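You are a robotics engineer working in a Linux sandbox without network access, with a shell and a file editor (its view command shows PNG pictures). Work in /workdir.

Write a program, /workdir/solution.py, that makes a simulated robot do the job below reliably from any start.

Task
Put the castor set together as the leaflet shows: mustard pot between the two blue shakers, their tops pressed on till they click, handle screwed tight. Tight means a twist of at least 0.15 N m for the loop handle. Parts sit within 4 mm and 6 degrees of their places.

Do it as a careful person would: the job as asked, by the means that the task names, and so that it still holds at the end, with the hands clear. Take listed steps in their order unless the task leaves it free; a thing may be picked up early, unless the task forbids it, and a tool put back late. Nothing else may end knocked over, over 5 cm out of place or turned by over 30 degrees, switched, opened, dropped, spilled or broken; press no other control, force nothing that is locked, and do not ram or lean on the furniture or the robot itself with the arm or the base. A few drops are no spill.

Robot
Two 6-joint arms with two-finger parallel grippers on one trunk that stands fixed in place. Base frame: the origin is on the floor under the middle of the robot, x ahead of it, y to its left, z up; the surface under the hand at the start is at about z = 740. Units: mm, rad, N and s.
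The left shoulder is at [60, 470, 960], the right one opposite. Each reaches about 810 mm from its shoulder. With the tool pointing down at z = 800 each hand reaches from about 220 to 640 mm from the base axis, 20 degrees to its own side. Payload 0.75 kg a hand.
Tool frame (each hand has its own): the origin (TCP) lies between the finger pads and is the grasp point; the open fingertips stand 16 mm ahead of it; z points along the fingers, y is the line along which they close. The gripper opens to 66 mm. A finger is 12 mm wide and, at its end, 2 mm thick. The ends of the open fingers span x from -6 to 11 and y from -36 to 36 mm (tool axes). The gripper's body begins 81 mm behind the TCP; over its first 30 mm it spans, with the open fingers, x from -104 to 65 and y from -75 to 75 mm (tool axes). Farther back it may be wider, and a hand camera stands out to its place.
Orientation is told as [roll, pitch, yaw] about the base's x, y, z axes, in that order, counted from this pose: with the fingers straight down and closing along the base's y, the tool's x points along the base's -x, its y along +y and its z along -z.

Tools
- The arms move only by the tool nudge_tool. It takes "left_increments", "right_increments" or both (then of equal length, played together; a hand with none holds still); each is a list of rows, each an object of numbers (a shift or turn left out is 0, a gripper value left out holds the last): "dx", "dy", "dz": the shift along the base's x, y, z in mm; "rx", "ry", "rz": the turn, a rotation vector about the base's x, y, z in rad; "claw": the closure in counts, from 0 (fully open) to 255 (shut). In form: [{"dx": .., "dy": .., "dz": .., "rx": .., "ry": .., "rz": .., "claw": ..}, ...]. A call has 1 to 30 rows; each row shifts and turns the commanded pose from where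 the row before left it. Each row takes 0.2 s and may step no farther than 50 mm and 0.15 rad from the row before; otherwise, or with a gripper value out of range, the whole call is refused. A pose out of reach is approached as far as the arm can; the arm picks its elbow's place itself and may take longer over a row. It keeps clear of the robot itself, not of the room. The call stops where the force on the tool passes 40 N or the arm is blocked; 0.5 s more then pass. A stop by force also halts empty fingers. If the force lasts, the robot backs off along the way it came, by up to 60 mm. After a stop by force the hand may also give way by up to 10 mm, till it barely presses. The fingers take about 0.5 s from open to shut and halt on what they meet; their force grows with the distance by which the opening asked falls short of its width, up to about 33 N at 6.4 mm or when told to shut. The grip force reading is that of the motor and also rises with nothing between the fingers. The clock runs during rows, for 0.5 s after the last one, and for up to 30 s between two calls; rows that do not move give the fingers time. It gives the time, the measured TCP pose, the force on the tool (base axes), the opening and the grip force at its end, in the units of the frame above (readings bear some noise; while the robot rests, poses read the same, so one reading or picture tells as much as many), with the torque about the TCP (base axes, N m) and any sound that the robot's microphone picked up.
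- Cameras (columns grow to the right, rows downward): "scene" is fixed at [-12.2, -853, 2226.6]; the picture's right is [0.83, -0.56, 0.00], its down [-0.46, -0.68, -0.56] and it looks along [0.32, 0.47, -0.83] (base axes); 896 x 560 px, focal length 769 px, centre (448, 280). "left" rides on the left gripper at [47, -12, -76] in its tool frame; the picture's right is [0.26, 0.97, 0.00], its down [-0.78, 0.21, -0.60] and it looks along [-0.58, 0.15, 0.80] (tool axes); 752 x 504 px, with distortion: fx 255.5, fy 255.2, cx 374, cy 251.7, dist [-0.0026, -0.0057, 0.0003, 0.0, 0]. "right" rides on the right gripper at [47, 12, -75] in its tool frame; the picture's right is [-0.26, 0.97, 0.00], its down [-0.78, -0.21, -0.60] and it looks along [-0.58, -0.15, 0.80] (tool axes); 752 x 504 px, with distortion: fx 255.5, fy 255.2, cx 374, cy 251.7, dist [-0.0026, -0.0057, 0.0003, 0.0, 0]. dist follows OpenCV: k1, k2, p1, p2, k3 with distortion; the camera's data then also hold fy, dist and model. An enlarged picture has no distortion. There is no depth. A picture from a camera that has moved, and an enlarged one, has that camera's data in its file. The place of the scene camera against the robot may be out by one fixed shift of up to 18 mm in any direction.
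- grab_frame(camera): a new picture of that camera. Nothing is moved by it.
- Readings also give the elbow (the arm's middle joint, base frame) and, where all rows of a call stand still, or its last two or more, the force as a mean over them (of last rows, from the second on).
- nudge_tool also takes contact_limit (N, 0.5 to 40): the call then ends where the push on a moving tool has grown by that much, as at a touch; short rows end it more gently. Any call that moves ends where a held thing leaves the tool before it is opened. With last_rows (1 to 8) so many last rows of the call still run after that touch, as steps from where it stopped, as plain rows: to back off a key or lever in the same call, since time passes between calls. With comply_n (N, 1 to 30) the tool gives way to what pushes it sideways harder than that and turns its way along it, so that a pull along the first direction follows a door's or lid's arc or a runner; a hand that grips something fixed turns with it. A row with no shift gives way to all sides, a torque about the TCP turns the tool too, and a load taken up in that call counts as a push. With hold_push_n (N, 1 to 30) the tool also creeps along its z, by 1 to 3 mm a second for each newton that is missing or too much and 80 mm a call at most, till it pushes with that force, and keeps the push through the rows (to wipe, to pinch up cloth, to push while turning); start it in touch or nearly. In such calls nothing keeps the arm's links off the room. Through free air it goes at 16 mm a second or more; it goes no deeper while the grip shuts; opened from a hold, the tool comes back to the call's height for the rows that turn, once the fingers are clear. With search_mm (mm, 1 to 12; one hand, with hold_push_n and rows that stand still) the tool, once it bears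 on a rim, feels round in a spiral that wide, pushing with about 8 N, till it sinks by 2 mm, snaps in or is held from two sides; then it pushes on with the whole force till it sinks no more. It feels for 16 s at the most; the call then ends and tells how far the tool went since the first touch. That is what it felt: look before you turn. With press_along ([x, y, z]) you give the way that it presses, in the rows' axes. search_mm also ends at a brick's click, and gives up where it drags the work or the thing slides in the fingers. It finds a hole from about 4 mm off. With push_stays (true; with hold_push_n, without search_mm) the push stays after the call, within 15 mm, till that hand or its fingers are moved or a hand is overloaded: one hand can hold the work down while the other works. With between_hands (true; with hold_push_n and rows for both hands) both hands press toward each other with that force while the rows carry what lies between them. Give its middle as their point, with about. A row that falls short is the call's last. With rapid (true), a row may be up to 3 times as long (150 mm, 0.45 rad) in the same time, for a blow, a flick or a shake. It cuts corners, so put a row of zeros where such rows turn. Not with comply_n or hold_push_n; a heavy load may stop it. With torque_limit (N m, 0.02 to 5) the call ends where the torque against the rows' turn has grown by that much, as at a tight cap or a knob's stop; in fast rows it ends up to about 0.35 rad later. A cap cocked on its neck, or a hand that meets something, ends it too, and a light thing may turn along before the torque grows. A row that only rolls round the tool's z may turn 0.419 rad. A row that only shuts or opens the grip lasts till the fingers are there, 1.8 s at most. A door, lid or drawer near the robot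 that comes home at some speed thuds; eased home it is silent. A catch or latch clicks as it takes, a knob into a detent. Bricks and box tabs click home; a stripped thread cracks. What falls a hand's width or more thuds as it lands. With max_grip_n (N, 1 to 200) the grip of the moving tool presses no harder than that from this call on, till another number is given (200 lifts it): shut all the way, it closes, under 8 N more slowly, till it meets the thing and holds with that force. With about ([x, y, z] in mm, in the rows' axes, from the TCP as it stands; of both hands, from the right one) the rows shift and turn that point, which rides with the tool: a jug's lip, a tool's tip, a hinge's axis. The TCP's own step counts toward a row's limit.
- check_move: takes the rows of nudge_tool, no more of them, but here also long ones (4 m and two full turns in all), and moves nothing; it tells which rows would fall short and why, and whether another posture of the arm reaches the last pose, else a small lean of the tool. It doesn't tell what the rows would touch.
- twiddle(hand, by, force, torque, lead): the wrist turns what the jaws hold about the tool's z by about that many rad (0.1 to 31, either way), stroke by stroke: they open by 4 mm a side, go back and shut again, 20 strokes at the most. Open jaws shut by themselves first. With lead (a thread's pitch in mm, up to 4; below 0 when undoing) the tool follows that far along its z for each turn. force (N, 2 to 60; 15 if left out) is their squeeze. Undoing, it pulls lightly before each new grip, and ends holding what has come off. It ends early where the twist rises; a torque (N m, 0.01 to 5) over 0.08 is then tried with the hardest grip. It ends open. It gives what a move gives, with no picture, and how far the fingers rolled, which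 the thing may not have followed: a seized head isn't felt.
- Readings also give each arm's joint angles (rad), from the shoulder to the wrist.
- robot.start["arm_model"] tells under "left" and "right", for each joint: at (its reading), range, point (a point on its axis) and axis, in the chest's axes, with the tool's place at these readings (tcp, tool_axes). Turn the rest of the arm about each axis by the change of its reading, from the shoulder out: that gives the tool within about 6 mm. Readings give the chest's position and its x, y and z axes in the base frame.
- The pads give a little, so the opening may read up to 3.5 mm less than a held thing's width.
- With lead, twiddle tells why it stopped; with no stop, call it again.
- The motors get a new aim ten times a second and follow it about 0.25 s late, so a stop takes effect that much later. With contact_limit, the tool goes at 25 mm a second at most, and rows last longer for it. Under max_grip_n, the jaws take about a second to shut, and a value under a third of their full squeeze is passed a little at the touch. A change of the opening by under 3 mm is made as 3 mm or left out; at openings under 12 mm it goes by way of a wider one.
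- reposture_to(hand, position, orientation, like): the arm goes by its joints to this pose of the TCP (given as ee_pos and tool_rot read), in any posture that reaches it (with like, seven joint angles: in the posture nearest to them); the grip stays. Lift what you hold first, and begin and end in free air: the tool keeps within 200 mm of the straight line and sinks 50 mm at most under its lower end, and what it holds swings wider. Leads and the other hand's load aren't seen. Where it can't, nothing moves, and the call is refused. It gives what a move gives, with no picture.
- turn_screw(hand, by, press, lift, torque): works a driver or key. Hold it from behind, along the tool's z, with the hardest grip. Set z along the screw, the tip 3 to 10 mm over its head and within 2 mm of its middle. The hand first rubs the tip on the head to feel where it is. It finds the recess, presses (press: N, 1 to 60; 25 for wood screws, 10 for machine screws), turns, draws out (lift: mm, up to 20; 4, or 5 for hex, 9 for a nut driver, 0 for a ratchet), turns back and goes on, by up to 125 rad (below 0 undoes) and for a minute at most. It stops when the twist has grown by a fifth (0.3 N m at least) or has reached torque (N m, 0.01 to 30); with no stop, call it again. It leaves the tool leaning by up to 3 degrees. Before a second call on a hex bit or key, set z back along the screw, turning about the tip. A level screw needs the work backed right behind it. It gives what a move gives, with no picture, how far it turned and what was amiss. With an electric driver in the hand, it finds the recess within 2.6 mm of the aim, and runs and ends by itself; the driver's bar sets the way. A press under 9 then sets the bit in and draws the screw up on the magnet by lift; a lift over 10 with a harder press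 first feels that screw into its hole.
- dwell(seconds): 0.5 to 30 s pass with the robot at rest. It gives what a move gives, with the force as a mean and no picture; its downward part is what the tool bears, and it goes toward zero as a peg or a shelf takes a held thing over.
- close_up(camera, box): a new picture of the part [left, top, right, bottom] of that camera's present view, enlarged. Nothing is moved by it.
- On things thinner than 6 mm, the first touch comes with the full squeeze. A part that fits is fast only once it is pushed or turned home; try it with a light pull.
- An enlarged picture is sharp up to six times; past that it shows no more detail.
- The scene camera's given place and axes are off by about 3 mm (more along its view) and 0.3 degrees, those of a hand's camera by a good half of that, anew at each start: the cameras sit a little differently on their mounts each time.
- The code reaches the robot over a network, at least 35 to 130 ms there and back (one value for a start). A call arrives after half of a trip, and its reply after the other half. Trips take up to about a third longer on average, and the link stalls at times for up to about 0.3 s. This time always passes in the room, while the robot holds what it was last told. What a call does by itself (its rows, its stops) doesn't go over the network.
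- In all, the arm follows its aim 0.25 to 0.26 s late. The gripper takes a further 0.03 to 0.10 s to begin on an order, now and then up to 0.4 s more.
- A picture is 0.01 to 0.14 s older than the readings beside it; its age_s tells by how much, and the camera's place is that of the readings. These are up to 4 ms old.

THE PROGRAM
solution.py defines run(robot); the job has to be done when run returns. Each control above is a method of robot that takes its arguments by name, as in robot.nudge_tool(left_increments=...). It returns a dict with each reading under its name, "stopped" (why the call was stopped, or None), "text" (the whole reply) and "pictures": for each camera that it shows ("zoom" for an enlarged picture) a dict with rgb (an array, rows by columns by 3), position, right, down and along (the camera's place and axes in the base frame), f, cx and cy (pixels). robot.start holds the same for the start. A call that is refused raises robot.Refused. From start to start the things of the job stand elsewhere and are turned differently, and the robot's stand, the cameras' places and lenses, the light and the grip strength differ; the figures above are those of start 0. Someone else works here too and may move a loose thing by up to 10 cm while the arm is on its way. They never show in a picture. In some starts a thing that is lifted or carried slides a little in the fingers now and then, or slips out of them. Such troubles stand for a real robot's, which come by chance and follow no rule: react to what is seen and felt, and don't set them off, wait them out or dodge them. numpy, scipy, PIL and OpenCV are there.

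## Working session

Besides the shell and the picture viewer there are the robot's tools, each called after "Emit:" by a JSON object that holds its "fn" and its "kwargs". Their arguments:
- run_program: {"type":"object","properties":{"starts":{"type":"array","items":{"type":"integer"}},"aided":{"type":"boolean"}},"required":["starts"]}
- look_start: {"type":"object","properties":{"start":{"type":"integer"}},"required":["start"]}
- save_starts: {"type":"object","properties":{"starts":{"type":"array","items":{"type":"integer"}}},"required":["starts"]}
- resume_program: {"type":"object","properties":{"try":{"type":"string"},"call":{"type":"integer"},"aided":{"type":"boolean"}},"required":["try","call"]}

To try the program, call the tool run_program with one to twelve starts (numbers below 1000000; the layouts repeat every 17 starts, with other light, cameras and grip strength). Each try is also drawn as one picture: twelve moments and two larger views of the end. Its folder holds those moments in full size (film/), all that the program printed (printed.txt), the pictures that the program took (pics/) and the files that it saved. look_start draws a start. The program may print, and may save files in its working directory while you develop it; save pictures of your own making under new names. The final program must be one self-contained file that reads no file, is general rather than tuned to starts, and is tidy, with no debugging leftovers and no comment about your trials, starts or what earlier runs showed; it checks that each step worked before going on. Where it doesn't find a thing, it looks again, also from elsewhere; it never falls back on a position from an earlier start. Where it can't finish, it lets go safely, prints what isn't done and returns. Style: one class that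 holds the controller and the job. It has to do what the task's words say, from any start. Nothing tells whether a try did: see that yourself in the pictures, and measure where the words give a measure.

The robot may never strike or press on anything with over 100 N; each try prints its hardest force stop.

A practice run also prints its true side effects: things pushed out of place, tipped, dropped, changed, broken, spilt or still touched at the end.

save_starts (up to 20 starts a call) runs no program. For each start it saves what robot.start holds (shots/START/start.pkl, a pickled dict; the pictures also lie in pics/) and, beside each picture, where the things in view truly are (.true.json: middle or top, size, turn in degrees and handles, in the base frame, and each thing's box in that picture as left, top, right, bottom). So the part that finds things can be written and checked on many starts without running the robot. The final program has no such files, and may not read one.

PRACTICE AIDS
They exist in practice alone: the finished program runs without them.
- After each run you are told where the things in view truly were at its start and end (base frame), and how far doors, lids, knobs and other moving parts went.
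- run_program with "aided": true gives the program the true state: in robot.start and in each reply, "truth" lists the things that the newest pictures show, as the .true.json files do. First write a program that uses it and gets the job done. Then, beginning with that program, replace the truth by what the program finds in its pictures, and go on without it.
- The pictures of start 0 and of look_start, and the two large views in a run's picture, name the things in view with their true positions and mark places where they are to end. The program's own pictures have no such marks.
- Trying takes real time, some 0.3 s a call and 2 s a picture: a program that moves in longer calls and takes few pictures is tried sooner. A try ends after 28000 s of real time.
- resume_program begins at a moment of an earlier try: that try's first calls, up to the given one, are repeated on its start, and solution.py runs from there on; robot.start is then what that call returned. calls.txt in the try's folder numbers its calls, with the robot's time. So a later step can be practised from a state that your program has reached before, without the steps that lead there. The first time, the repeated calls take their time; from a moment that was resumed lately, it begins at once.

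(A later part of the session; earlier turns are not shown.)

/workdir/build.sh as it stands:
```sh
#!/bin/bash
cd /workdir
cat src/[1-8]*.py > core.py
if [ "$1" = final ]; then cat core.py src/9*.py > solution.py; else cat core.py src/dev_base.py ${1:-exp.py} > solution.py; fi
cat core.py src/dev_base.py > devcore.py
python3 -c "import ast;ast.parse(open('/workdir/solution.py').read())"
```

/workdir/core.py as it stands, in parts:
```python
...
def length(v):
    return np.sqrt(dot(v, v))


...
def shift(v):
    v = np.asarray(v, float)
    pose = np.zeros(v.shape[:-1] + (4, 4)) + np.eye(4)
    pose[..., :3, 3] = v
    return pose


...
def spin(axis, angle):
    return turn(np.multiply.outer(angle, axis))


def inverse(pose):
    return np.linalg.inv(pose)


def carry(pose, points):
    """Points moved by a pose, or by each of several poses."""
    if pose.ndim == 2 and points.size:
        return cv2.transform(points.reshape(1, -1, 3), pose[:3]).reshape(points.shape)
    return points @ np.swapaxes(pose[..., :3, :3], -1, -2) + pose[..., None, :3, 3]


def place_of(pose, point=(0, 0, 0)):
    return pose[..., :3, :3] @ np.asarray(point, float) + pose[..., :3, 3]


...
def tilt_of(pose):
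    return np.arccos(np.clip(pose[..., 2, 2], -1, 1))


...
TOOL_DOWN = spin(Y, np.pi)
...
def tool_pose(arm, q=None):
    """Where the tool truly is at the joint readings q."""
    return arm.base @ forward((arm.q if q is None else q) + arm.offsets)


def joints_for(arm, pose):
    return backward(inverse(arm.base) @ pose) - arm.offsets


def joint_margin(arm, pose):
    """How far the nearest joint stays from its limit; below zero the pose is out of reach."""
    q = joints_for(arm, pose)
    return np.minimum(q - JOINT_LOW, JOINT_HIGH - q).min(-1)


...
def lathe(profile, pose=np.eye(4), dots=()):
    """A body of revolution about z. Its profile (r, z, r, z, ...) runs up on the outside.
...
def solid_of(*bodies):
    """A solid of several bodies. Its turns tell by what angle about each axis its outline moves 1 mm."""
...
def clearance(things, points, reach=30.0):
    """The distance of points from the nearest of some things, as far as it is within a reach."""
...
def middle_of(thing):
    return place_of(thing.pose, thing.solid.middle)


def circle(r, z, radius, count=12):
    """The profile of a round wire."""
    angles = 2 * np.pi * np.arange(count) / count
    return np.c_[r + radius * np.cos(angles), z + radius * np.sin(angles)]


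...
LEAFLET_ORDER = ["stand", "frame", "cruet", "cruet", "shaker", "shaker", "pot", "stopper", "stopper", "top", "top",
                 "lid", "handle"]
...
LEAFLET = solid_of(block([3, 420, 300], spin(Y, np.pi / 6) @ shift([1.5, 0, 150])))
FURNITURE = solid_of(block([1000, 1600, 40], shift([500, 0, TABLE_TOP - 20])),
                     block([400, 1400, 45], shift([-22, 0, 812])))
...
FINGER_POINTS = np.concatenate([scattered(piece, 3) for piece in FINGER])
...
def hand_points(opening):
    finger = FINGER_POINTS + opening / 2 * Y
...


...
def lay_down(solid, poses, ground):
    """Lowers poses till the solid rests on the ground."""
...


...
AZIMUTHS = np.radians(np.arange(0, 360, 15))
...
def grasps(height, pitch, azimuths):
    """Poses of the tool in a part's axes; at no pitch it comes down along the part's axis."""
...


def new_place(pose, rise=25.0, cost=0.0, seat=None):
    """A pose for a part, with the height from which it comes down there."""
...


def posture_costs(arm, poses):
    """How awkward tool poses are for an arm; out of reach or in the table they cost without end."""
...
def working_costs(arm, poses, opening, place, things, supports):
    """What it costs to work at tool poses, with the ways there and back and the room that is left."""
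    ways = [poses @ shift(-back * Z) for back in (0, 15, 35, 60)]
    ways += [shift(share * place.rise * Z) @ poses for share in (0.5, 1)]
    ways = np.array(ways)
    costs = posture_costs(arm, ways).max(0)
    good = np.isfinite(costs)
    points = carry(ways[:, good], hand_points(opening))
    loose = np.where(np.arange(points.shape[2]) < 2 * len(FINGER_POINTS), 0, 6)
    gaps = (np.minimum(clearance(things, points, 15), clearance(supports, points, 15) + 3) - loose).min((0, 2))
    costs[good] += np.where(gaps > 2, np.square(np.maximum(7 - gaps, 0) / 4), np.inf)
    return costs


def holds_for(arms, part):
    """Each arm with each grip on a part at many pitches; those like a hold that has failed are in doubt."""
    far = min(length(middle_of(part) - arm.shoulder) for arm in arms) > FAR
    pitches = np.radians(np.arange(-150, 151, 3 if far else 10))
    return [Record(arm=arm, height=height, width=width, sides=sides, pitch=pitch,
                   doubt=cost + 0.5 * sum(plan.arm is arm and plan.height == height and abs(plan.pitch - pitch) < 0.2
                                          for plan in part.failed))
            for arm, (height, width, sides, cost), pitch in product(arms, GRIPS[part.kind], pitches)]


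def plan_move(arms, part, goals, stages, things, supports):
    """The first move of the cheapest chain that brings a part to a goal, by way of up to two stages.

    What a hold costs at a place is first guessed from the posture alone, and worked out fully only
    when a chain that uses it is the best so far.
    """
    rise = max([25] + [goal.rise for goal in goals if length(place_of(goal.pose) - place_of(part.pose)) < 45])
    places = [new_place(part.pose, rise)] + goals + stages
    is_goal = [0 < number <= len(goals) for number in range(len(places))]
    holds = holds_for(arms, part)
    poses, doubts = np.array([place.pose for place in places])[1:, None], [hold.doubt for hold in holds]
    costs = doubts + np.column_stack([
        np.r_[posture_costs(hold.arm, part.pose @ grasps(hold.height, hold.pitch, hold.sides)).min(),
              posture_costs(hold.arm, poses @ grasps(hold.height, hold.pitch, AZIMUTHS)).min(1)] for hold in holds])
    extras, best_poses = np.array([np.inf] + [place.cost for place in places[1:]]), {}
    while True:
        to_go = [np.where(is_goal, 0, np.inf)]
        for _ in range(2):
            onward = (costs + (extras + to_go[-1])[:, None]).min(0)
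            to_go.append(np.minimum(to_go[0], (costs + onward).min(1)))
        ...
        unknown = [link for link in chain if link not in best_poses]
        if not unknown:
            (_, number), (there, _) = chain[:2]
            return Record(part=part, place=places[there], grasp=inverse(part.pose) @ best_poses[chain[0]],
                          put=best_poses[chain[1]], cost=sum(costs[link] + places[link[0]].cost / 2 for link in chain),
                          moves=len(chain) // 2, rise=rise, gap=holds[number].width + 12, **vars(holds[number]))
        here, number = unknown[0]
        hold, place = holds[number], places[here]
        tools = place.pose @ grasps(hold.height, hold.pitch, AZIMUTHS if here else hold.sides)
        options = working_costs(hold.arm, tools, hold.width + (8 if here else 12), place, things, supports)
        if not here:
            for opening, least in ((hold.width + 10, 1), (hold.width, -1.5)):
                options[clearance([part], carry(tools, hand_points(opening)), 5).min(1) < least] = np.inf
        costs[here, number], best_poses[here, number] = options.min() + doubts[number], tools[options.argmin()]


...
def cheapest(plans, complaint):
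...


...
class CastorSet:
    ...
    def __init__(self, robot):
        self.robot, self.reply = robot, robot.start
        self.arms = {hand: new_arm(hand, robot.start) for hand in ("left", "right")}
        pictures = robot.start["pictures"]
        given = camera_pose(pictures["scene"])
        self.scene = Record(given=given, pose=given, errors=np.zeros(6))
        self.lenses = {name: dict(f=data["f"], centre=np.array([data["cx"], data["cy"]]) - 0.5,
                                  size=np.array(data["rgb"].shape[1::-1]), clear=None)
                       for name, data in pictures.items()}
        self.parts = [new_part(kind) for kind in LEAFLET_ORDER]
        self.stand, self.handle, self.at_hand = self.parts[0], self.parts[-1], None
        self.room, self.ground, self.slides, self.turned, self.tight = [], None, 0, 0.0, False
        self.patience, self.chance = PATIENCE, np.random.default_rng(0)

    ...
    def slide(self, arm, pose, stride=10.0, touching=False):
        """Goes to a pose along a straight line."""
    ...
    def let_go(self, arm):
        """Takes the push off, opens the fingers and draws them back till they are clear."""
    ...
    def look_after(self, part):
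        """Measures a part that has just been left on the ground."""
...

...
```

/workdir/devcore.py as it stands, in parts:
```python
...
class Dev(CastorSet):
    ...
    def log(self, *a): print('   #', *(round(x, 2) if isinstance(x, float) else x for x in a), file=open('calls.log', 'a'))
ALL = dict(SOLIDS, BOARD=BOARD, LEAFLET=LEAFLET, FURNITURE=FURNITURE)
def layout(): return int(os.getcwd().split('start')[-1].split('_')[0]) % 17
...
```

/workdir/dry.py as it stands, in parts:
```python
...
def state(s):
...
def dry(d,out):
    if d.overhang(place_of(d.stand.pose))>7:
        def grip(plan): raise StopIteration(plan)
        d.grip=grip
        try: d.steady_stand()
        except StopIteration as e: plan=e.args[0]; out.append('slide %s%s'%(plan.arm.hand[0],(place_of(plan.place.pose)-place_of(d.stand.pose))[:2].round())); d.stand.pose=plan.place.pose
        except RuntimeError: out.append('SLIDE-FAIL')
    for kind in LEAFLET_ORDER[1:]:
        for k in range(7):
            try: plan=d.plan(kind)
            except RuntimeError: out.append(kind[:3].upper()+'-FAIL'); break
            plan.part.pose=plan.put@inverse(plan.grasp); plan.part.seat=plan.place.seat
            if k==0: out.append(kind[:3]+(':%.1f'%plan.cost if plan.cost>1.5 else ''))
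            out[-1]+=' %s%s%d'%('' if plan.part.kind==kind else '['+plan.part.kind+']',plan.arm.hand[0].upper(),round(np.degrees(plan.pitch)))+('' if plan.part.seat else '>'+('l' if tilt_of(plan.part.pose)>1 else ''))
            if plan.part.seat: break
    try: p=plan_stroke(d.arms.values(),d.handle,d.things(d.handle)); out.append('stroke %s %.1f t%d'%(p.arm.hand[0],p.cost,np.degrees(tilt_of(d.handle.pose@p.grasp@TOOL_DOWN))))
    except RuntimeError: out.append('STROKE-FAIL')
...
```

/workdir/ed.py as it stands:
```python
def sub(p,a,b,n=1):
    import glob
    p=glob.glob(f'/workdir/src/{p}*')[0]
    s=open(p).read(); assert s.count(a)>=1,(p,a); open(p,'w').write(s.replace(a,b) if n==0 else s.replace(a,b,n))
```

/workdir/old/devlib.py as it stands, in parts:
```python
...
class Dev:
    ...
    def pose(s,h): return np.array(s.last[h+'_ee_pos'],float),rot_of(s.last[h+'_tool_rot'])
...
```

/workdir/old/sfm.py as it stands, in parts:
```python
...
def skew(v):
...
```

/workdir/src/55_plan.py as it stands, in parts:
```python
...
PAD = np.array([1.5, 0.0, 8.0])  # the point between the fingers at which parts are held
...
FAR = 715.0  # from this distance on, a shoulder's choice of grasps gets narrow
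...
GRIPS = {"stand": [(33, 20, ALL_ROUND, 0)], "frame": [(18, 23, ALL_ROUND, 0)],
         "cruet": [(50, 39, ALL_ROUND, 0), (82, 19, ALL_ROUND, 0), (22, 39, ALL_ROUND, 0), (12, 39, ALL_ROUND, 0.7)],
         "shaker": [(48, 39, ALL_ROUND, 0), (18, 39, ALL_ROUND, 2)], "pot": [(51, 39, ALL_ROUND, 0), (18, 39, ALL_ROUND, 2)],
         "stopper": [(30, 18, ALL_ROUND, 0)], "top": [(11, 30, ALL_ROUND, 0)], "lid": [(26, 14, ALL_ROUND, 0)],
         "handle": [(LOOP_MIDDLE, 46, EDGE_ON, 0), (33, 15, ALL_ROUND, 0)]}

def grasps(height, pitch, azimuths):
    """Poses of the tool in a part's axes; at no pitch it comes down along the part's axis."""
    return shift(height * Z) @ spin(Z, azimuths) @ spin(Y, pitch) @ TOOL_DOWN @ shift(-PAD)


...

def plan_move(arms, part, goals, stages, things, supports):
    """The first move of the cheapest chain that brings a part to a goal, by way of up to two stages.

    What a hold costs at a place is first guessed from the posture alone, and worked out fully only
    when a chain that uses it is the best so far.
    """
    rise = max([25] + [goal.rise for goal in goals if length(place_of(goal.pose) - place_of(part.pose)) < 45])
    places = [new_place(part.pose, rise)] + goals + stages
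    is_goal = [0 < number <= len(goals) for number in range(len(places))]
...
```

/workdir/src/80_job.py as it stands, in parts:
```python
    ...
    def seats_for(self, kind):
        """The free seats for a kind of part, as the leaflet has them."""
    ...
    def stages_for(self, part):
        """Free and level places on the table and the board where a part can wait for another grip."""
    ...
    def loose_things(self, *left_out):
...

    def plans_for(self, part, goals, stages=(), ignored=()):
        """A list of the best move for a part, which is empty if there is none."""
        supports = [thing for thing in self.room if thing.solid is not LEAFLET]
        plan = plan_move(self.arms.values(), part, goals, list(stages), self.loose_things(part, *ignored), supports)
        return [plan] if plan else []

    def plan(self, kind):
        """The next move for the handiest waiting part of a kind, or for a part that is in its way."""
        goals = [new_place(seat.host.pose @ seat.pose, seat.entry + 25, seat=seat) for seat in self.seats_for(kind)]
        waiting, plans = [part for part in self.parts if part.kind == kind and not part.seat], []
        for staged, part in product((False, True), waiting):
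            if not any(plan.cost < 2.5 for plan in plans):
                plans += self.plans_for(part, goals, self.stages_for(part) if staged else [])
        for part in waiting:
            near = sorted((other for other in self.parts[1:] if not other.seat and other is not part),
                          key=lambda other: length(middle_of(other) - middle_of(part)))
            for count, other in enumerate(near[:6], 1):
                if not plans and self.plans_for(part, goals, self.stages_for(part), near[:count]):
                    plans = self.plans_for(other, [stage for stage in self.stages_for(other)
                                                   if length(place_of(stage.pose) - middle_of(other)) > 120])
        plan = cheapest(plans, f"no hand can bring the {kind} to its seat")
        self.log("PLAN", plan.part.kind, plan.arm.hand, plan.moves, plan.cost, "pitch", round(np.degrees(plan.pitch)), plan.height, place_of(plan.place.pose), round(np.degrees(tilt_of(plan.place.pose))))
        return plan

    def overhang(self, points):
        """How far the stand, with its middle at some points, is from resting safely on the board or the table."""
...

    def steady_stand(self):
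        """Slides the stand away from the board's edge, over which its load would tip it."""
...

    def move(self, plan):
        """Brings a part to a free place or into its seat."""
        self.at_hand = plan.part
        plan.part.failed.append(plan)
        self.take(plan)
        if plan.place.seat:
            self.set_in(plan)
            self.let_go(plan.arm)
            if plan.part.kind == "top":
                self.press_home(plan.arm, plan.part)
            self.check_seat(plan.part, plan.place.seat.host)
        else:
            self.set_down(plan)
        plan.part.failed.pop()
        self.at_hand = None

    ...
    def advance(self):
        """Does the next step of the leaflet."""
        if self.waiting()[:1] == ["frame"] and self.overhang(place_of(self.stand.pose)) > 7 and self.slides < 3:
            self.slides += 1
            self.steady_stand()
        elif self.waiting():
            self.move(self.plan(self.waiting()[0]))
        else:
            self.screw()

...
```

```bash
cd /workdir; export OMP_NUM_THREADS=1 OPENBLAS_NUM_THREADS=1; cat > t.py <<'E'
from ed import sub
sub('55','''        tools = place.pose @ grasps(hold.height, hold.pitch, AZIMUTHS if here else hold.sides)
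        options = working_costs(hold.arm, tools, hold.width + (8 if here else 12), place, things, supports)
        if not here:
            for opening, least in ((hold.width + 10, 1), (hold.width, -1.5)):
                options[clearance([part], carry(tools, hand_points(opening)), 5).min(1) < least] = np.inf
        costs[here, number], best_poses[here, number] = options.min() + doubts[number], tools[options.argmin()]
''','''        tools = place.pose @ grasps(hold.height, hold.pitch, AZIMUTHS if here else hold.sides)
        options = (working_costs(hold.arm, tools, hold.width + 8, place, things, supports) if here
                   else picking_costs(hold, part, rise, things, supports))
        costs[here, number], best_poses[here, number] = options.min() + hold.doubt, tools[options.argmin()]
''')
sub('55','''def holds_for(arms, part):''','''def picking_costs(hold, part, rise, things, supports):
    """What it costs to pick a part up with a hold, from each of its sides."""
    tools = part.pose @ grasps(hold.height, hold.pitch, hold.sides)
    costs = working_costs(hold.arm, tools, hold.width + 12, new_place(part.pose, rise), things, supports)
    for opening, least in ((hold.width + 10, 1), (hold.width, -1.5)):
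        good = np.flatnonzero(np.isfinite(costs))
        costs[good[clearance([part], carry(tools[good], hand_points(opening)), 5).min(1) < least]] = np.inf
    return costs


def holds_for(arms, part):''')
sub('55','''    costs = posture_costs(arm, ways).max(0)
    good = np.isfinite(costs)
''','''    costs = posture_costs(arm, ways).max(0)
    good = np.isfinite(costs)
    if not good.any():
        return costs
''')
sub('55','''    poses, doubts = np.array([place.pose for place in places])[1:, None], [hold.doubt for hold in holds]
    costs = doubts + np.column_stack([''','''    poses = np.array([place.pose for place in places])[1:, None]
    costs = [hold.doubt for hold in holds] + np.column_stack([''')
sub('40','''FURNITURE = ''','''LOADED_STAND = solid_of(lathe([0, 0, 85, 0, 78, 75, 68, 125, 0, 125]))
FURNITURE = ''')
s=open('src/80_job.py').read()
a=s.index('    def plans_for('); b=s.index('    def move(self')
s=s[:a]+'''    def supports(self):
        return [thing for thing in self.room if thing.solid is not LEAFLET]

    def plans_for(self, part, goals, stages=(), ignored=()):
        """A list of the best move for a part, which is empty if there is none."""
        plan = plan_move(self.arms.values(), part, goals, list(stages), self.loose_things(part, *ignored), self.supports())
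        return [plan] if plan else []

    def plans_aside(self, part):
        """A list of the best move that takes a part well away from where it is."""
        return self.plans_for(part, [stage for stage in self.stages_for(part)
                                     if length(place_of(stage.pose) - middle_of(part)) > 120])

    def plans_to_free(self, part, goals, stages=()):
        """A list of the best move for a loose neighbour that keeps a part from its goals."""
        near = sorted((other for other in self.parts[1:] if not other.seat and other is not part),
                      key=lambda other: length(middle_of(other) - middle_of(part)))
        for count, other in enumerate(near[:6], 1):
            if self.plans_for(part, goals, stages, near[:count]) and (plans := self.plans_aside(other)):
                return plans
        return []

    def plan(self, kind):
        """The next move for the handiest waiting part of a kind, or for a part that is in its way."""
        goals = [new_place(seat.host.pose @ seat.pose, seat.entry + 25, seat=seat) for seat in self.seats_for(kind)]
        waiting, plans = [part for part in self.parts if part.kind == kind and not part.seat], []
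        for staged, part in product((False, True), waiting):
            if not any(plan.cost < 2.5 for plan in plans):
                plans += self.plans_for(part, goals, self.stages_for(part) if staged else [])
        for part in waiting:
            plans = plans or self.plans_to_free(part, goals, self.stages_for(part))
        return cheapest(plans, f"no hand can bring the {kind} to its seat")

    def within_reach(self, part, solid, step=(0, 0, 0)):
        """Whether a hand gets at a part past the leaflet and past a solid at, or a step from, the stand's place."""
        things = [self.room[1], Record(solid=solid, pose=shift(step) @ self.stand.pose)]
        return any(np.isfinite(picking_costs(hold, part, 25, things, self.supports())).any()
                   for hold in sorted(holds_for(self.arms.values(), part), key=lambda hold: abs(abs(hold.pitch) - 0.9)))

    def misplacement(self, points):
        """How far points are from places where the stand is in easy reach and cannot tip over the board's edge."""
        inside = ([420, 130] - np.abs(carry(inverse(self.room[0].pose), points)[..., :2])).min(-1)
        distance = np.min([length((points - arm.shoulder)[..., :2]) for arm in self.arms.values()], 0)
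        return np.maximum(np.minimum(47 - inside, inside + 90), 0) + np.maximum(distance - 655, 0)

    def free_steps(self):
        """The steps by which the stand can be slid without meeting anything, the best first."""
        x, y = np.mgrid[-96:97:12, -96:97:12].reshape(2, -1)
        steps = np.c_[x, y, 0.0 * x]
        steps = steps[np.argsort(length(steps) + 4 * self.misplacement(place_of(self.stand.pose) + steps))]
        rim = carry(self.stand.pose, np.c_[circle(0, 0, 85, 90), [10] * 90])
        return [step for step in steps
                if step.any() and clearance(self.loose_things(self.stand), rim + step * [[[0.5]], [[1]]]).min() > 6]

    def slide_stand(self, step):
        stand = self.stand
        plan = cheapest(self.plans_for(stand, [new_place(shift(step) @ stand.pose)]), "no hand can slide the stand")
        self.log("PLAN stand", step, plan.arm.hand, plan.cost, np.degrees(plan.pitch))
        self.grip(plan)
        plan.arm.held, goal = stand, shift(step) @ tool_pose(plan.arm)
        self.slide(plan.arm, goal, stride=4, touching=True)
        self.slide(plan.arm, shift((place_of(goal) - place_of(tool_pose(plan.arm))) * [1, 1, 0]) @ goal, 4, True)
        self.let_go(plan.arm)
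        self.look_after(stand)

    def make_room(self):
        """Slides the empty stand to a good place or fetches a part that its load would cut off; tells if it did."""
        here = place_of(self.stand.pose)
        steps = [step for step in self.free_steps() if self.misplacement(here + step) < max(self.misplacement(here) - 4, 4)]
        if steps and self.misplacement(here) > 7:
            self.slide_stand(steps[0])
            return True
        for part in self.parts[2:]:
            if self.within_reach(part, LOADED_STAND):
                continue
            if plans := self.plans_aside(part) or self.plans_to_free(part, self.stages_for(part)):
                self.move(plans[0])
                return True
            for step in steps[:100]:
                if self.within_reach(part, self.stand.solid, 0.75 * step):
                    self.slide_stand(step)
                    return True
        return False

'''+s[b:]
open('src/80_job.py','w').write(s)
sub('80','''        if self.waiting()[:1] == ["frame"] and self.overhang(place_of(self.stand.pose)) > 7 and self.slides < 3:
            self.slides += 1
            self.steady_stand()
        elif self.waiting():
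''','''        if self.waiting()[:1] == ["frame"] and self.preparations < 8:
            self.preparations += 1
            if self.make_room():
                return
        if self.waiting():
''')
sub('80','''        self.at_hand = plan.part
''','''        self.log("PLAN", plan.part.kind, plan.arm.hand, plan.moves, plan.cost, "pitch", round(np.degrees(plan.pitch)), plan.height, place_of(plan.place.pose), round(np.degrees(tilt_of(plan.place.pose))))
        self.at_hand = plan.part
''')
sub('60','self.ground, self.slides,','self.ground, self.preparations,')
s=open('dry.py').read()
a=s.index("    if d.overhang"); b=s.index("    for kind in LEAFLET_ORDER[1:]")
s=s[:a]+'''    def slide(step):
        plan=cheapest(d.plans_for(d.stand,[new_place(shift(step)@d.stand.pose)]),'')
        out.append('slide %s%s'%(plan.arm.hand[0],step[:2].round())); d.stand.pose=plan.place.pose
    def move(plan):
        plan.part.pose=plan.put@inverse(plan.grasp)
        out.append('FETCH %s %s%d/%d:%.1f'%(plan.part.kind,plan.arm.hand[0],round(np.degrees(plan.pitch)),plan.height,plan.cost))
    d.slide_stand,d.move=slide,move
    for _ in range(8):
        try:
            if not d.make_room(): break
        except RuntimeError: out.append('SLIDE-FAIL'); break
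'''+s[b:]
s=s.replace("plan.part.pose=plan.put@inverse(plan.grasp); plan.part.seat","plan.part.pose=plan.put@inverse(plan.grasp) if plan.part.kind!='lid' else plan.place.pose if plan.place.seat else lay_down(plan.part.solid,shift([place_of(plan.place.pose)]),d.ground)[0]; plan.part.seat")
open('dry.py','w').write(s)
sub('dev','FURNITURE=FURNITURE','FURNITURE=FURNITURE, LOADED_STAND=LOADED_STAND') if False else None
E
python3 t.py; ./build.sh; python3 dry.py 0 1 2 3 4 5 6 7 > o1.txt & python3 dry.py 8 9 10 11 12 13 14 15 16 > o2.txt; wait; cat o1.txt o2.txt
```

```text
0 4s fra L30|cru R-20|cru:4.6 R-120>l R-40|sha:1.5 R-20|sha:3.0 R30|pot R-40|sto R-20|sto R-30|top R-20|top:2.2 R30|lid:3.8 R-66> R40|han L40|stroke l 1.4 t22
1 3s fra L-20|cru L-40|cru R-30|sha:1.5 R-20|sha:4.1 R-10> L-20|pot R40|sto R40|sto:1.9 R50|top R-20|top:3.4 R0> L-20|lid R-40|han:3.6 L-60|stroke l 1.1 t20
2 2s fra L-30|cru R30|cru R-10|sha R-10|sha:1.8 R40|pot R-30|sto R-30|sto R40|top R10|top R-40|lid R-30|han L-30|stroke r 1.1 t20
3 5s slide r[36.  0.]|FETCH cruet r-60/82:2.1|fra L-40|cru R40|cru R-10|sha R-10|sha:1.8 R-30|pot R-20|sto R-20|sto:1.9 R-90|top R10|top R-50|lid R-50|han L-40|stroke r 1.1 t17
4 10s slide r[24.  0.]|fra L-30|cru R-60|cru [pot]R30> R-141>l R40|sha R10|sha:1.8 R-40|pot L-20|sto R-20|sto R-30|top R10|top R-40|lid R-30|han:3.7 L-70|stroke r 1.3 t20
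5 4s fra L-30|cru R-20|cru:4.5 R110>l R40|sha:1.5 R-70|sha:3.9 R0> L-70|pot R-40|sto R-20|sto R-40|top R-30|top:3.6 R0> L-50|lid R-40|han L50|stroke l 1.6 t28
6 66s fra L-10|cru R-40|CRU-FAIL|sha:1.6 R-70|sha:3.9 L30|pot:2.6 R-10> L0|sto:2.2 R-80|STO-FAIL|top R-50|top L30|lid:2.5 R0> L-10|han L-50|stroke l 0.8 t14
7 5s fra L-10|cru R40|cru R-40|sha:3.3 R-10> L0|sha:3.8 L-50|pot:2.7 R-20> L-10|sto R40|sto R40|top L-50|top:3.3 R0> L-20|lid L-30|han L-60|stroke l 0.5 t8
8 2s slide r[36.  0.]|FETCH lid r-40/26:1.6|slide r[12.  0.]|fra L-30|cru:1.6 R-69|cru L-40|sha R-10|sha:1.6 R-70|pot R-10|sto R-20|sto R-30|top R0|top R-30|lid R-10|han L-70|stroke r 1.0 t17
9 6s FETCH cruet l57/82:2.0|fra L-10|cru:1.8 R-54|cru L-10|sha:2.6 L-60|sha:4.6 R-40> L30|pot:2.9 R-30> L-20|sto R-60|sto R-60|top L30|top L-40|lid L40|han L-20|stroke l 0.8 t14
10 7s fra L-30|cru R-30|cru:5.8 R-105>l L40|sha:3.1 R-60|sha:3.7 R10> L10|pot:3.0 R-10> L-30|sto R-30|sto R-30|top R-50|top:1.8 L-50|lid:2.7 R0> L-30|han L40|stroke l 1.5 t25
11 6s slide l[48.  0.]|fra L-20|cru L-50|cru:5.1 L-111>l R40|sha:1.6 R-60|sha:3.6 R-10> L-10|pot R-40|sto R-40|sto R-40|top R-20|top:3.2 R0> L-10|lid:3.7 R-70> R-40|han:4.4 L-90>l L-50|stroke l 0.9 t14
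12 6s fra L-30|cru L60|cru:9.1 R-96>l L40|sha:1.8 R50|sha:4.0 R-20> L-70|pot:3.3 R-20> L-40|sto R40|sto R50|top R-50|top:3.5 R0> L-20|lid:2.6 R-50|han:2.0 L60|stroke l 1.8 t28
13 5s fra L-40|cru R-30|cru:4.9 L-111>l R40|sha:1.5 R-20|sha:4.1 R0> L-70|pot R-40|sto R-20|sto R-30|top R-20|top:2.6 R40|lid R-40|han:1.6 L-70|stroke r 1.6 t28
14 3s fra L30|cru R-40|cru R-40|sha:2.4 L-70|sha:4.3 R-10> L-40|pot:3.0 R-20> L-30|sto R-40|sto:1.5 R-80|top L-50|top:2.9 L-50|lid:2.7 R-10> L-30|han L50|stroke l 1.4 t22
15 2s fra R-50|cru R0|cru R-50|sha R-10|sha R-10|pot R-20|sto R-20|sto R-90|top R10|top R-10|lid R-20|han:5.0 L-70> R-30|stroke r 0.5 t8
16 3s fra L-50|cru R-20|cru R-20|sha R-70|sha:4.1 R0> L-60|pot:1.9 R-40|sto R-20|sto R30|top R30|top:2.8 R30|lid R40|han L-70|stroke r 1.7 t28
```

```bash
cd /workdir; export OMP_NUM_THREADS=1 OPENBLAS_NUM_THREADS=1; cat > t.py <<'E'
from dry import *
np.set_printoptions(precision=3)
d=state(6); p=max((p for p in d.parts if p.kind=='cruet'),key=lambda p:tilt_of(p.pose)); a=d.arms['left']
print([(q.kind,middle_of(q)[:2].round()) for q in d.parts])
print(len(d.free_steps()), d.within_reach(p,d.stand.solid,(-500,0,0)))
for h in holds_for([a],p):
    c=picking_costs(h,p,25,[d.room[1]],d.supports())
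    T=p.pose@grasps(h.height,h.pitch,h.sides)
    c2=working_costs(a,T,51,new_place(p.pose),[d.room[1]],d.supports())
    for i in np.flatnonzero(np.isfinite(c2)): print(h.height,np.degrees(h.pitch),np.degrees(h.sides[i]),c[i],c2[i])
E
python3 t.py | head -40
```

```text
[('stand', array([498., 105.])), ('frame', array([417., 305.])), ('cruet', array([597., -42.])), ('cruet', array([683.,  29.])), ('shaker', array([ 512., -110.])), ('shaker', array([520., -33.])), ('pot', array([ 575., -197.])), ('stopper', array([ 549., -264.])), ('stopper', array([ 637., -147.])), ('top', array([ 443., -111.])), ('top', array([441., -41.])), ('lid', array([ 444., -190.])), ('handle', array([499., 502.]))]
137 False
```

```bash
cd /workdir; export OMP_NUM_THREADS=1 OPENBLAS_NUM_THREADS=1; cat > t.py <<'E'
from dry import *
np.set_printoptions(precision=2)
d=state(6); p=max((p for p in d.parts if p.kind=='cruet'),key=lambda p:tilt_of(p.pose)); a=d.arms['left']
sup=d.supports(); nf=2*len(FINGER_POINTS)
r=np.random.default_rng(0); n=400000
h=r.uniform(8,30,n); pitch=r.uniform(-2.2,-1.3,n); az=r.uniform(2.6,3.8,n); skew=r.uniform(-.45,.45,n); 
for depth in (8,11):
  T=p.pose@shift(np.outer(h,Z))@spin(Z,az)@spin(Y,pitch)@TOOL_DOWN@spin(Z,skew)@shift([-1.5,0,-depth])
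  c=posture_costs(a,T); idx=np.flatnonzero(np.isfinite(c)); print(len(idx))
  rows=[]
  for back in (60,40):
    ways=np.array([T[idx]@shift(-b*Z) for b in (0,15,back*.6,back)]+[shift(s*25*Z)@T[idx] for s in (.5,1)])
    m=joint_margin(a,ways).min(0); ok=np.flatnonzero(m>0); print('back',back,len(ok))
    pts=carry(ways[0,ok],hand_points(51)); g=clearance(sup,pts,15); gf,gb=g[:,:nf].min(1),g[:,nf:].min(1)
    good=(gf>-1)&(gb>5); print(' clear',good.sum())
    for j in np.flatnonzero(good)[np.argsort(np.abs(skew[idx[ok[good]]]))][:6]:
        i=idx[ok[j]]; print('  h %.0f pitch %.0f az %.0f skew %.2f'%(h[i],np.degrees(pitch[i]),np.degrees(az[i]),skew[i]),joints_for(a,T[i]),'m %.3f'%m[ok[j]],gf[j].round(),gb[j].round())
E
python3 t.py | head -40
```

```text
6273
back 60 1594
 clear 254
  h 11 pitch -93 az 178 skew 0.00 [-0.6   1.22  0.77 -0.56  0.29  0.08] m 0.001 1.0 6.0
  h 13 pitch -99 az 188 skew 0.00 [-0.67  1.22  0.77  0.53  0.27 -1.  ] m 0.003 6.0 6.0
  h 22 pitch -103 az 187 skew -0.00 [-0.67  1.22  0.78  0.8   0.22 -1.28] m 0.001 11.0 5.0
  h 11 pitch -98 az 189 skew 0.00 [-0.68  1.22  0.76  0.49  0.29 -0.96] m 0.002 4.0 6.0
  h 8 pitch -93 az 179 skew -0.01 [-0.61  1.22  0.76 -0.46  0.31 -0.02] m 0.002 -1.0 7.0
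  h 11 pitch -93 az 180 skew 0.01 [-0.61  1.22  0.76 -0.4   0.29 -0.07] m 0.003 2.0 7.0
back 40 2500
 clear 505
  h 11 pitch -95 az 184 skew 0.00 [-0.64  1.22  0.74  0.01  0.3  -0.49] m 0.002 3.0 10.0
  h 11 pitch -93 az 178 skew 0.00 [-0.6   1.22  0.77 -0.56  0.29  0.08] m 0.001 1.0 6.0
  h 13 pitch -99 az 188 skew 0.00 [-0.67  1.22  0.77  0.53  0.27 -1.  ] m 0.003 6.0 6.0
  h 22 pitch -103 az 187 skew -0.00 [-0.67  1.22  0.78  0.8   0.22 -1.28] m 0.001 11.0 5.0
  h 11 pitch -98 az 189 skew 0.00 [-0.68  1.22  0.76  0.49  0.29 -0.96] m 0.002 4.0 6.0
  h 11 pitch -97 az 187 skew -0.01 [-0.66  1.22  0.76  0.31  0.28 -0.8 ] m 0.005 4.0 8.0
17291
back 60 7566
 clear 4543
  h 11 pitch -100 az 192 skew -0.00 [-0.7   1.21  0.78  0.74  0.32 -1.22] m 0.011 7.0 7.0
  h 20 pitch -97 az 176 skew -0.00 [-0.6   1.21  0.83 -0.92  0.2   0.43] m 0.015 7.0 6.0
  h 16 pitch -93 az 174 skew -0.00 [-0.57  1.22  0.77 -0.86  0.32  0.38] m 0.003 5.0 8.0
  h 11 pitch -92 az 175 skew -0.00 [-0.58  1.22  0.77 -0.76  0.34  0.28] m 0.005 2.0 8.0
  h 22 pitch -95 az 175 skew -0.00 [-0.58  1.22  0.78 -0.88  0.28  0.39] m 0.004 9.0 9.0
  h 17 pitch -95 az 187 skew 0.00 [-0.65  1.22  0.72  0.16  0.34 -0.63] m 0.003 9.0 15.0
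back 40 10165
 clear 5877
  h 11 pitch -100 az 192 skew -0.00 [-0.7   1.21  0.78  0.74  0.32 -1.22] m 0.011 7.0 7.0
  h 20 pitch -97 az 176 skew -0.00 [-0.6   1.21  0.83 -0.92  0.2   0.43] m 0.014 7.0 6.0
  h 16 pitch -93 az 174 skew -0.00 [-0.57  1.22  0.77 -0.86  0.32  0.38] m 0.003 5.0 8.0
  h 11 pitch -92 az 175 skew -0.00 [-0.58  1.22  0.77 -0.76  0.34  0.28] m 0.005 2.0 8.0
  h 22 pitch -95 az 175 skew -0.00 [-0.58  1.22  0.78 -0.88  0.28  0.39] m 0.004 9.0 9.0
  h 17 pitch -95 az 187 skew 0.00 [-0.65  1.22  0.72  0.16  0.34 -0.63] m 0.003 9.0 15.0
```

```bash
cd /workdir; export OMP_NUM_THREADS=1 OPENBLAS_NUM_THREADS=1; cat > t.py <<'E'
from ed import sub
import re
s=open('src/55_plan.py').read()
a=s.index('def holds_for'); b=s.index('def plan_move')
s=s[:a]+'''def holds_for(arms, part):
    """Each arm with each grip on a part at many pitches; those like a hold that has failed are in doubt.

    A far part also gets the holds that reach it at finer pitches, and with the fingers' very tips.
    """
    holds, choices = [], [(pitch, 0) for pitch in range(-150, 151, 10)]
    if min(length(middle_of(part) - arm.shoulder) for arm in arms) > FAR:
        choices += product(range(-149, 151, 3), (0.01, 4.5))
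    for arm, (height, width, sides, cost), (pitch, short) in product(arms, GRIPS[part.kind], choices):
        hold = Record(arm=arm, height=height, width=width, sides=sides, pitch=np.radians(pitch), short=short)
        hold.doubt = cost + 0.3 * short + 0.5 * sum(
            plan.arm is arm and plan.height == height and abs(plan.pitch - hold.pitch) < 0.2 for plan in part.failed)
        hold.guess = posture_costs(arm, part.pose @ grasps(hold, sides)).min()
        if np.isfinite(hold.guess) or not short:
            holds.append(hold)
    return holds


'''+s[b:]
s=s.replace('''def grasps(height, pitch, azimuths):
    """Poses of the tool in a part's axes; at no pitch it comes down along the part's axis."""
    return shift(height * Z) @ spin(Z, azimuths) @ spin(Y, pitch) @ TOOL_DOWN @ shift(-PAD)''','''def grasps(hold, azimuths):
    """Poses of the tool in a part's axes; at no pitch it comes down along the part's axis."""
    return shift(hold.height * Z) @ spin(Z, azimuths) @ spin(Y, hold.pitch) @ TOOL_DOWN @ shift(-PAD - hold.short * Z)''')
s=s.replace('''    costs = [hold.doubt for hold in holds] + np.column_stack([
        np.r_[posture_costs(hold.arm, part.pose @ grasps(hold.height, hold.pitch, hold.sides)).min(),
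              posture_costs(hold.arm, poses @ grasps(hold.height, hold.pitch, AZIMUTHS)).min(1)] for hold in holds])
''','''    costs = np.column_stack([hold.doubt + np.r_[hold.guess, posture_costs(hold.arm, poses @ grasps(hold, AZIMUTHS)).min(1)]
                             for hold in holds])
''')
s=s.replace('grasps(hold.height, hold.pitch, ','grasps(hold, ')
open('src/55_plan.py','w').write(s)
sub('55','''    holds, choices = [], [(pitch, 0) for pitch in range(-150, 151, 10)]
    if min(length(middle_of(part) - arm.shoulder) for arm in arms) > FAR:
        choices += product(range(-149, 151, 3), (0.01, 4.5))
    for arm, (height, width, sides, cost), (pitch, short) in product(arms, GRIPS[part.kind], choices):''','''    holds, usual = [], [(pitch, 0) for pitch in range(-150, 151, 10)]
    far = min(length(middle_of(part) - arm.shoulder) for arm in arms) > FAR
    finer = list(product(np.arange(-148.5, 150, 3), (0, 4.5))) if far else []
    for arm, (height, width, sides, cost), (pitch, short) in product(arms, GRIPS[part.kind], usual + finer):''')
sub('55','if np.isfinite(hold.guess) or not short:','if np.isfinite(hold.guess) or (pitch, short) in usual:')
sub('80','''                   for hold in sorted(holds_for(self.arms.values(), part), key=lambda hold: abs(abs(hold.pitch) - 0.9)))''','''                   for hold in sorted(holds_for(self.arms.values(), part), key=lambda hold: hold.guess))''')
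E
python3 t.py; ./build.sh; python3 dry.py 0 3 4 6 > o1.txt & python3 dry.py 8 9 10 11 12 13 > o2.txt; wait; cat o1.txt o2.txt
```

```text
0 5s fra L30|cru R-20|cru:4.6 R-120>l R-40|sha:1.5 R-20|sha:3.0 R30|pot R-40|sto R-20|sto R-30|top R-20|top:2.2 R30|lid:3.8 R-68> R40|han L40|stroke l 1.4 t22
3 5s slide r[36.  0.]|fra L-40|cru R40|cru R50|sha R-10|sha R-70|pot R-20|sto R-30|sto:5.8 R-90>l R40|top R10|top R-20|lid R-50|han L-40|stroke r 1.1 t17
4 5s slide r[24.  0.]|fra L-30|cru R-60|cru:13.2 R128>l R40|sha R10|sha:1.8 R-40|pot R-30|sto R-20|sto R-30|top R10|top R-40|lid R-30|han:3.7 L-70|stroke r 1.3 t20
6 16s slide l[-24.   0.]|FETCH cruet l-94/22:10.5|fra L-10|cru R-40|cru R-70|sha:2.2 R50|sha:2.3 L-40|pot:2.8 R-10> L-20|sto R-90|sto R-50|top R-50|top L-50|lid:2.6 R0> L-20|han L-50|stroke l 0.5 t8
8 4s slide r[36.  0.]|FETCH lid r-40/26:1.6|slide r[12.  0.]|fra L-30|cru:1.6 R-64|cru L-40|sha R-10|sha:1.6 R-60|pot R-20|sto R20|sto R-30|top R0|top R-30|lid R-20|han:1.9 L90|stroke r 1.0 t17
9 7s FETCH cruet l56/82:2.0|fra L-10|cru:1.6 R58|cru L-10|sha:2.6 L-60|sha:4.6 R-40> L30|pot:2.9 R-30> L-20|sto R-60|sto R-60|top L30|top L-40|lid L40|han L-20|stroke l 0.8 t14
10 7s fra L-30|cru R-30|cru:6.1 R-104>l L40|sha:3.1 R-60|sha:3.7 R10> L10|pot:3.0 R-10> L-30|sto R-30|sto R-30|top R-50|top:1.8 L-50|lid:2.7 R0> L-30|han L40|stroke l 1.5 t25
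11 7s slide l[48.  0.]|fra L-20|cru L-50|cru:5.1 L-112>l R40|sha:1.6 R-60|sha:3.6 R-10> L-10|pot R-40|sto R-40|sto R-40|top R-20|top:3.2 R0> L-10|lid:3.7 R-70> R-40|han:4.4 L-90>l L-50|stroke l 0.9 t14
12 6s fra L-30|cru L60|cru:8.6 R-98>l L40|sha:1.8 R50|sha:4.0 R-20> L-70|pot:3.3 R-20> L-40|sto R40|sto R50|top R-50|top:3.5 R0> L-20|lid:2.6 R-50|han:2.0 L60|stroke l 1.8 t28
13 4s fra L-40|cru R-30|cru:4.9 L-110>l R40|sha:1.5 R-20|sha:4.1 R0> L-70|pot R-40|sto R-20|sto R-30|top R-20|top:2.6 R40|lid R-40|han:1.6 L-70|stroke r 1.6 t28
```

```bash
cd /workdir; export OMP_NUM_THREADS=1 OPENBLAS_NUM_THREADS=1; cat > t.py <<'E'
from ed import sub
s=open('src/80_job.py').read()
a=s.index('    def plans_to_free('); b=s.index('    def misplacement')
s=s[:a]+'''    def plans_to_free(self, part, goals, stages=(), limit=np.inf):
        """A list of the best move for a loose neighbour without which a part gets to a goal within a cost."""
        near = sorted((other for other in self.parts[1:] if not other.seat and other is not part),
                      key=lambda other: length(middle_of(other) - middle_of(part)))
        for count, other in enumerate(near[:6], 1):
            if any(plan.cost < limit for plan in self.plans_for(part, goals, stages, near[:count])):
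                if plans := self.plans_aside(other):
                    return plans
        return []

    def plan(self, kind):
        """The next move for the handiest waiting part of a kind, or for a part that is in its way."""
        goals = [new_place(seat.host.pose @ seat.pose, seat.entry + 25, seat=seat) for seat in self.seats_for(kind)]
        waiting, plans = [part for part in self.parts if part.kind == kind and not part.seat], []
        for staged, part in product((False, True), waiting):
            if not any(plan.cost < 2.5 for plan in plans):
                plans += self.plans_for(part, goals, self.stages_for(part) if staged else [])
        least = min([plan.cost for plan in plans] + [np.inf])
        for part in waiting if least > 7 else []:
            if freeing := self.plans_to_free(part, goals, self.stages_for(part), least - 2):
                return freeing[0]
        return cheapest(plans, f"no hand can bring the {kind} to its seat")

    def costs_past(self, holds, part, solid, step=(0, 0, 0)):
        """What each of some holds on a part costs past the leaflet and a solid at the stand's place, or beside it."""
        things = [self.room[1], Record(solid=solid, pose=shift(step) @ self.stand.pose)]
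        return (picking_costs(hold, part, 25, things, self.supports()).min() + hold.doubt for hold in holds)

'''+s[b:]
a=s.index('        for part in self.parts[2:]:'); b=s.index('    def move(self')
s=s[:a]+'''        for part in self.parts[2:]:
            holds = [hold for hold in holds_for(self.arms.values(), part) if np.isfinite(hold.guess)]
            if not holds or any(map(np.isfinite, self.costs_past(holds, part, LOADED_STAND))):
                continue
            if plans := self.plans_aside(part) or self.plans_to_free(part, self.stages_for(part)):
                self.move(plans[0])
                return True
            costs = [min(self.costs_past(holds, part, self.stand.solid, 0.75 * step)) + length(step) / 30 for step in steps]
            if np.isfinite(costs).any():
                self.slide_stand(steps[np.argmin(costs)])
                return True
        return False

'''+s[b:]
open('src/80_job.py','w').write(s)
E
python3 t.py; ./build.sh; python3 dry.py 3 4 6 > o1.txt & python3 dry.py 8 9 12 > o2.txt; wait; cat o1.txt o2.txt
F="5 19 33 38 77 153 165 189 8 20 71 83 130 164 170 182"; G="16 31 76 110 125 41 64 133 134 158 82 106 119 191 23"
timeout 500 python3 syn.py l $F > o1.txt & timeout 500 python3 syn.py l $G > o2.txt; wait; cat o1.txt o2.txt | awk '{n=split($0,a,"|"); s=$1" "$2; for(i=1;i<=n;i++) if(a[i]~/FAIL|FETCH|slide/) s=s" | "a[i]; print s}'
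```

```text
3 5s slide r[36.  0.]|fra L-40|cru R40|cru R50|sha R-10|sha R-70|pot R-20|sto R-30|sto:5.8 R-90>l R40|top R10|top R-20|lid R-50|han L-40|stroke r 1.1 t17
4 8s slide r[24.  0.]|fra L-30|cru R-60|cru [pot]R30> R-140>l R40|sha R10|sha:1.8 R-40|pot L-20|sto R-20|sto R-30|top R10|top R-40|lid R-30|han:3.7 L-70|stroke r 1.3 t20
6 14s slide l[-48.   0.]|FETCH cruet l-98/22:7.9|fra L0|cru R-40|cru R-70|sha:2.2 R50|sha:3.0 L40|pot:2.7 R-10> L-10|sto R-90|sto R-40|top R-50|top L-50|lid:2.5 R0> L-10|han L-50|stroke l 0.3 t5
8 4s slide r[36.  0.]|FETCH lid r-40/26:1.6|slide r[12.  0.]|fra L-30|cru:1.6 R-64|cru L-40|sha R-10|sha:1.6 R-60|pot R-20|sto R20|sto R-30|top R0|top R-30|lid R-20|han:1.9 L90|stroke r 1.0 t17
9 7s FETCH cruet l56/82:2.0|fra L-10|cru:1.6 R58|cru L-10|sha:2.6 L-60|sha:4.6 R-40> L30|pot:2.9 R-30> L-20|sto R-60|sto R-60|top L30|top L-40|lid L40|han L-20|stroke l 0.8 t14
12 9s fra L-30|cru L60|cru [pot]R-20> R-94>l L40|sha:1.8 R50|sha:4.0 R-20> L-70|pot L-40|sto R40|sto R50|top R-50|top:3.5 R0> L-20|lid:2.6 R-50|han:2.0 L60|stroke l 1.8 t28
5 6s
19 7s
33 5s
38 4s | 38 4s slide l[36. 36.]
77 4s
153 7s
165 4s
189 4s | 189 4s slide l[48.  0.]
8 14s
20 19s | 20 19s slide r[24.  0.]
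71 11s | 71 11s slide r[24.  0.]
83 5s
130 6s
164 23s
170 15s
182 14s
16 5s | 16 5s FETCH stopper l-50/30:4.0
31 6s
76 4s | STO-FAIL
110 3s
125 7s
41 3s | 41 3s slide l[-24.   0.]
64 10s | 64 10s slide r[-24. -24.] | POT-FAIL | LID-FAIL
133 11s | 133 11s slide r[-36. -24.] | POT-FAIL | LID-FAIL
134 7s | 134 7s slide r[-24. -12.]
158 6s | 158 6s slide r[-72.   0.]
82 8s | 82 8s slide l[-24.  12.]
106 19s | POT-FAIL | STO-FAIL | LID-FAIL
119 6s | 119 6s slide l[-60.  12.]
191 4s
23 8s | 23 8s slide l[48.  0.] | HAN-FAIL | STROKE-FAIL
```

```bash
cd /workdir; ./build.sh; tail -3 solution.py; cp -r src old/src_run036
```

```text
    return Dev.load(robot, f'/workdir/runs/{found[0]}/state_{found[1]}.pkl')
def run(robot):
    Dev(robot).assemble()
```

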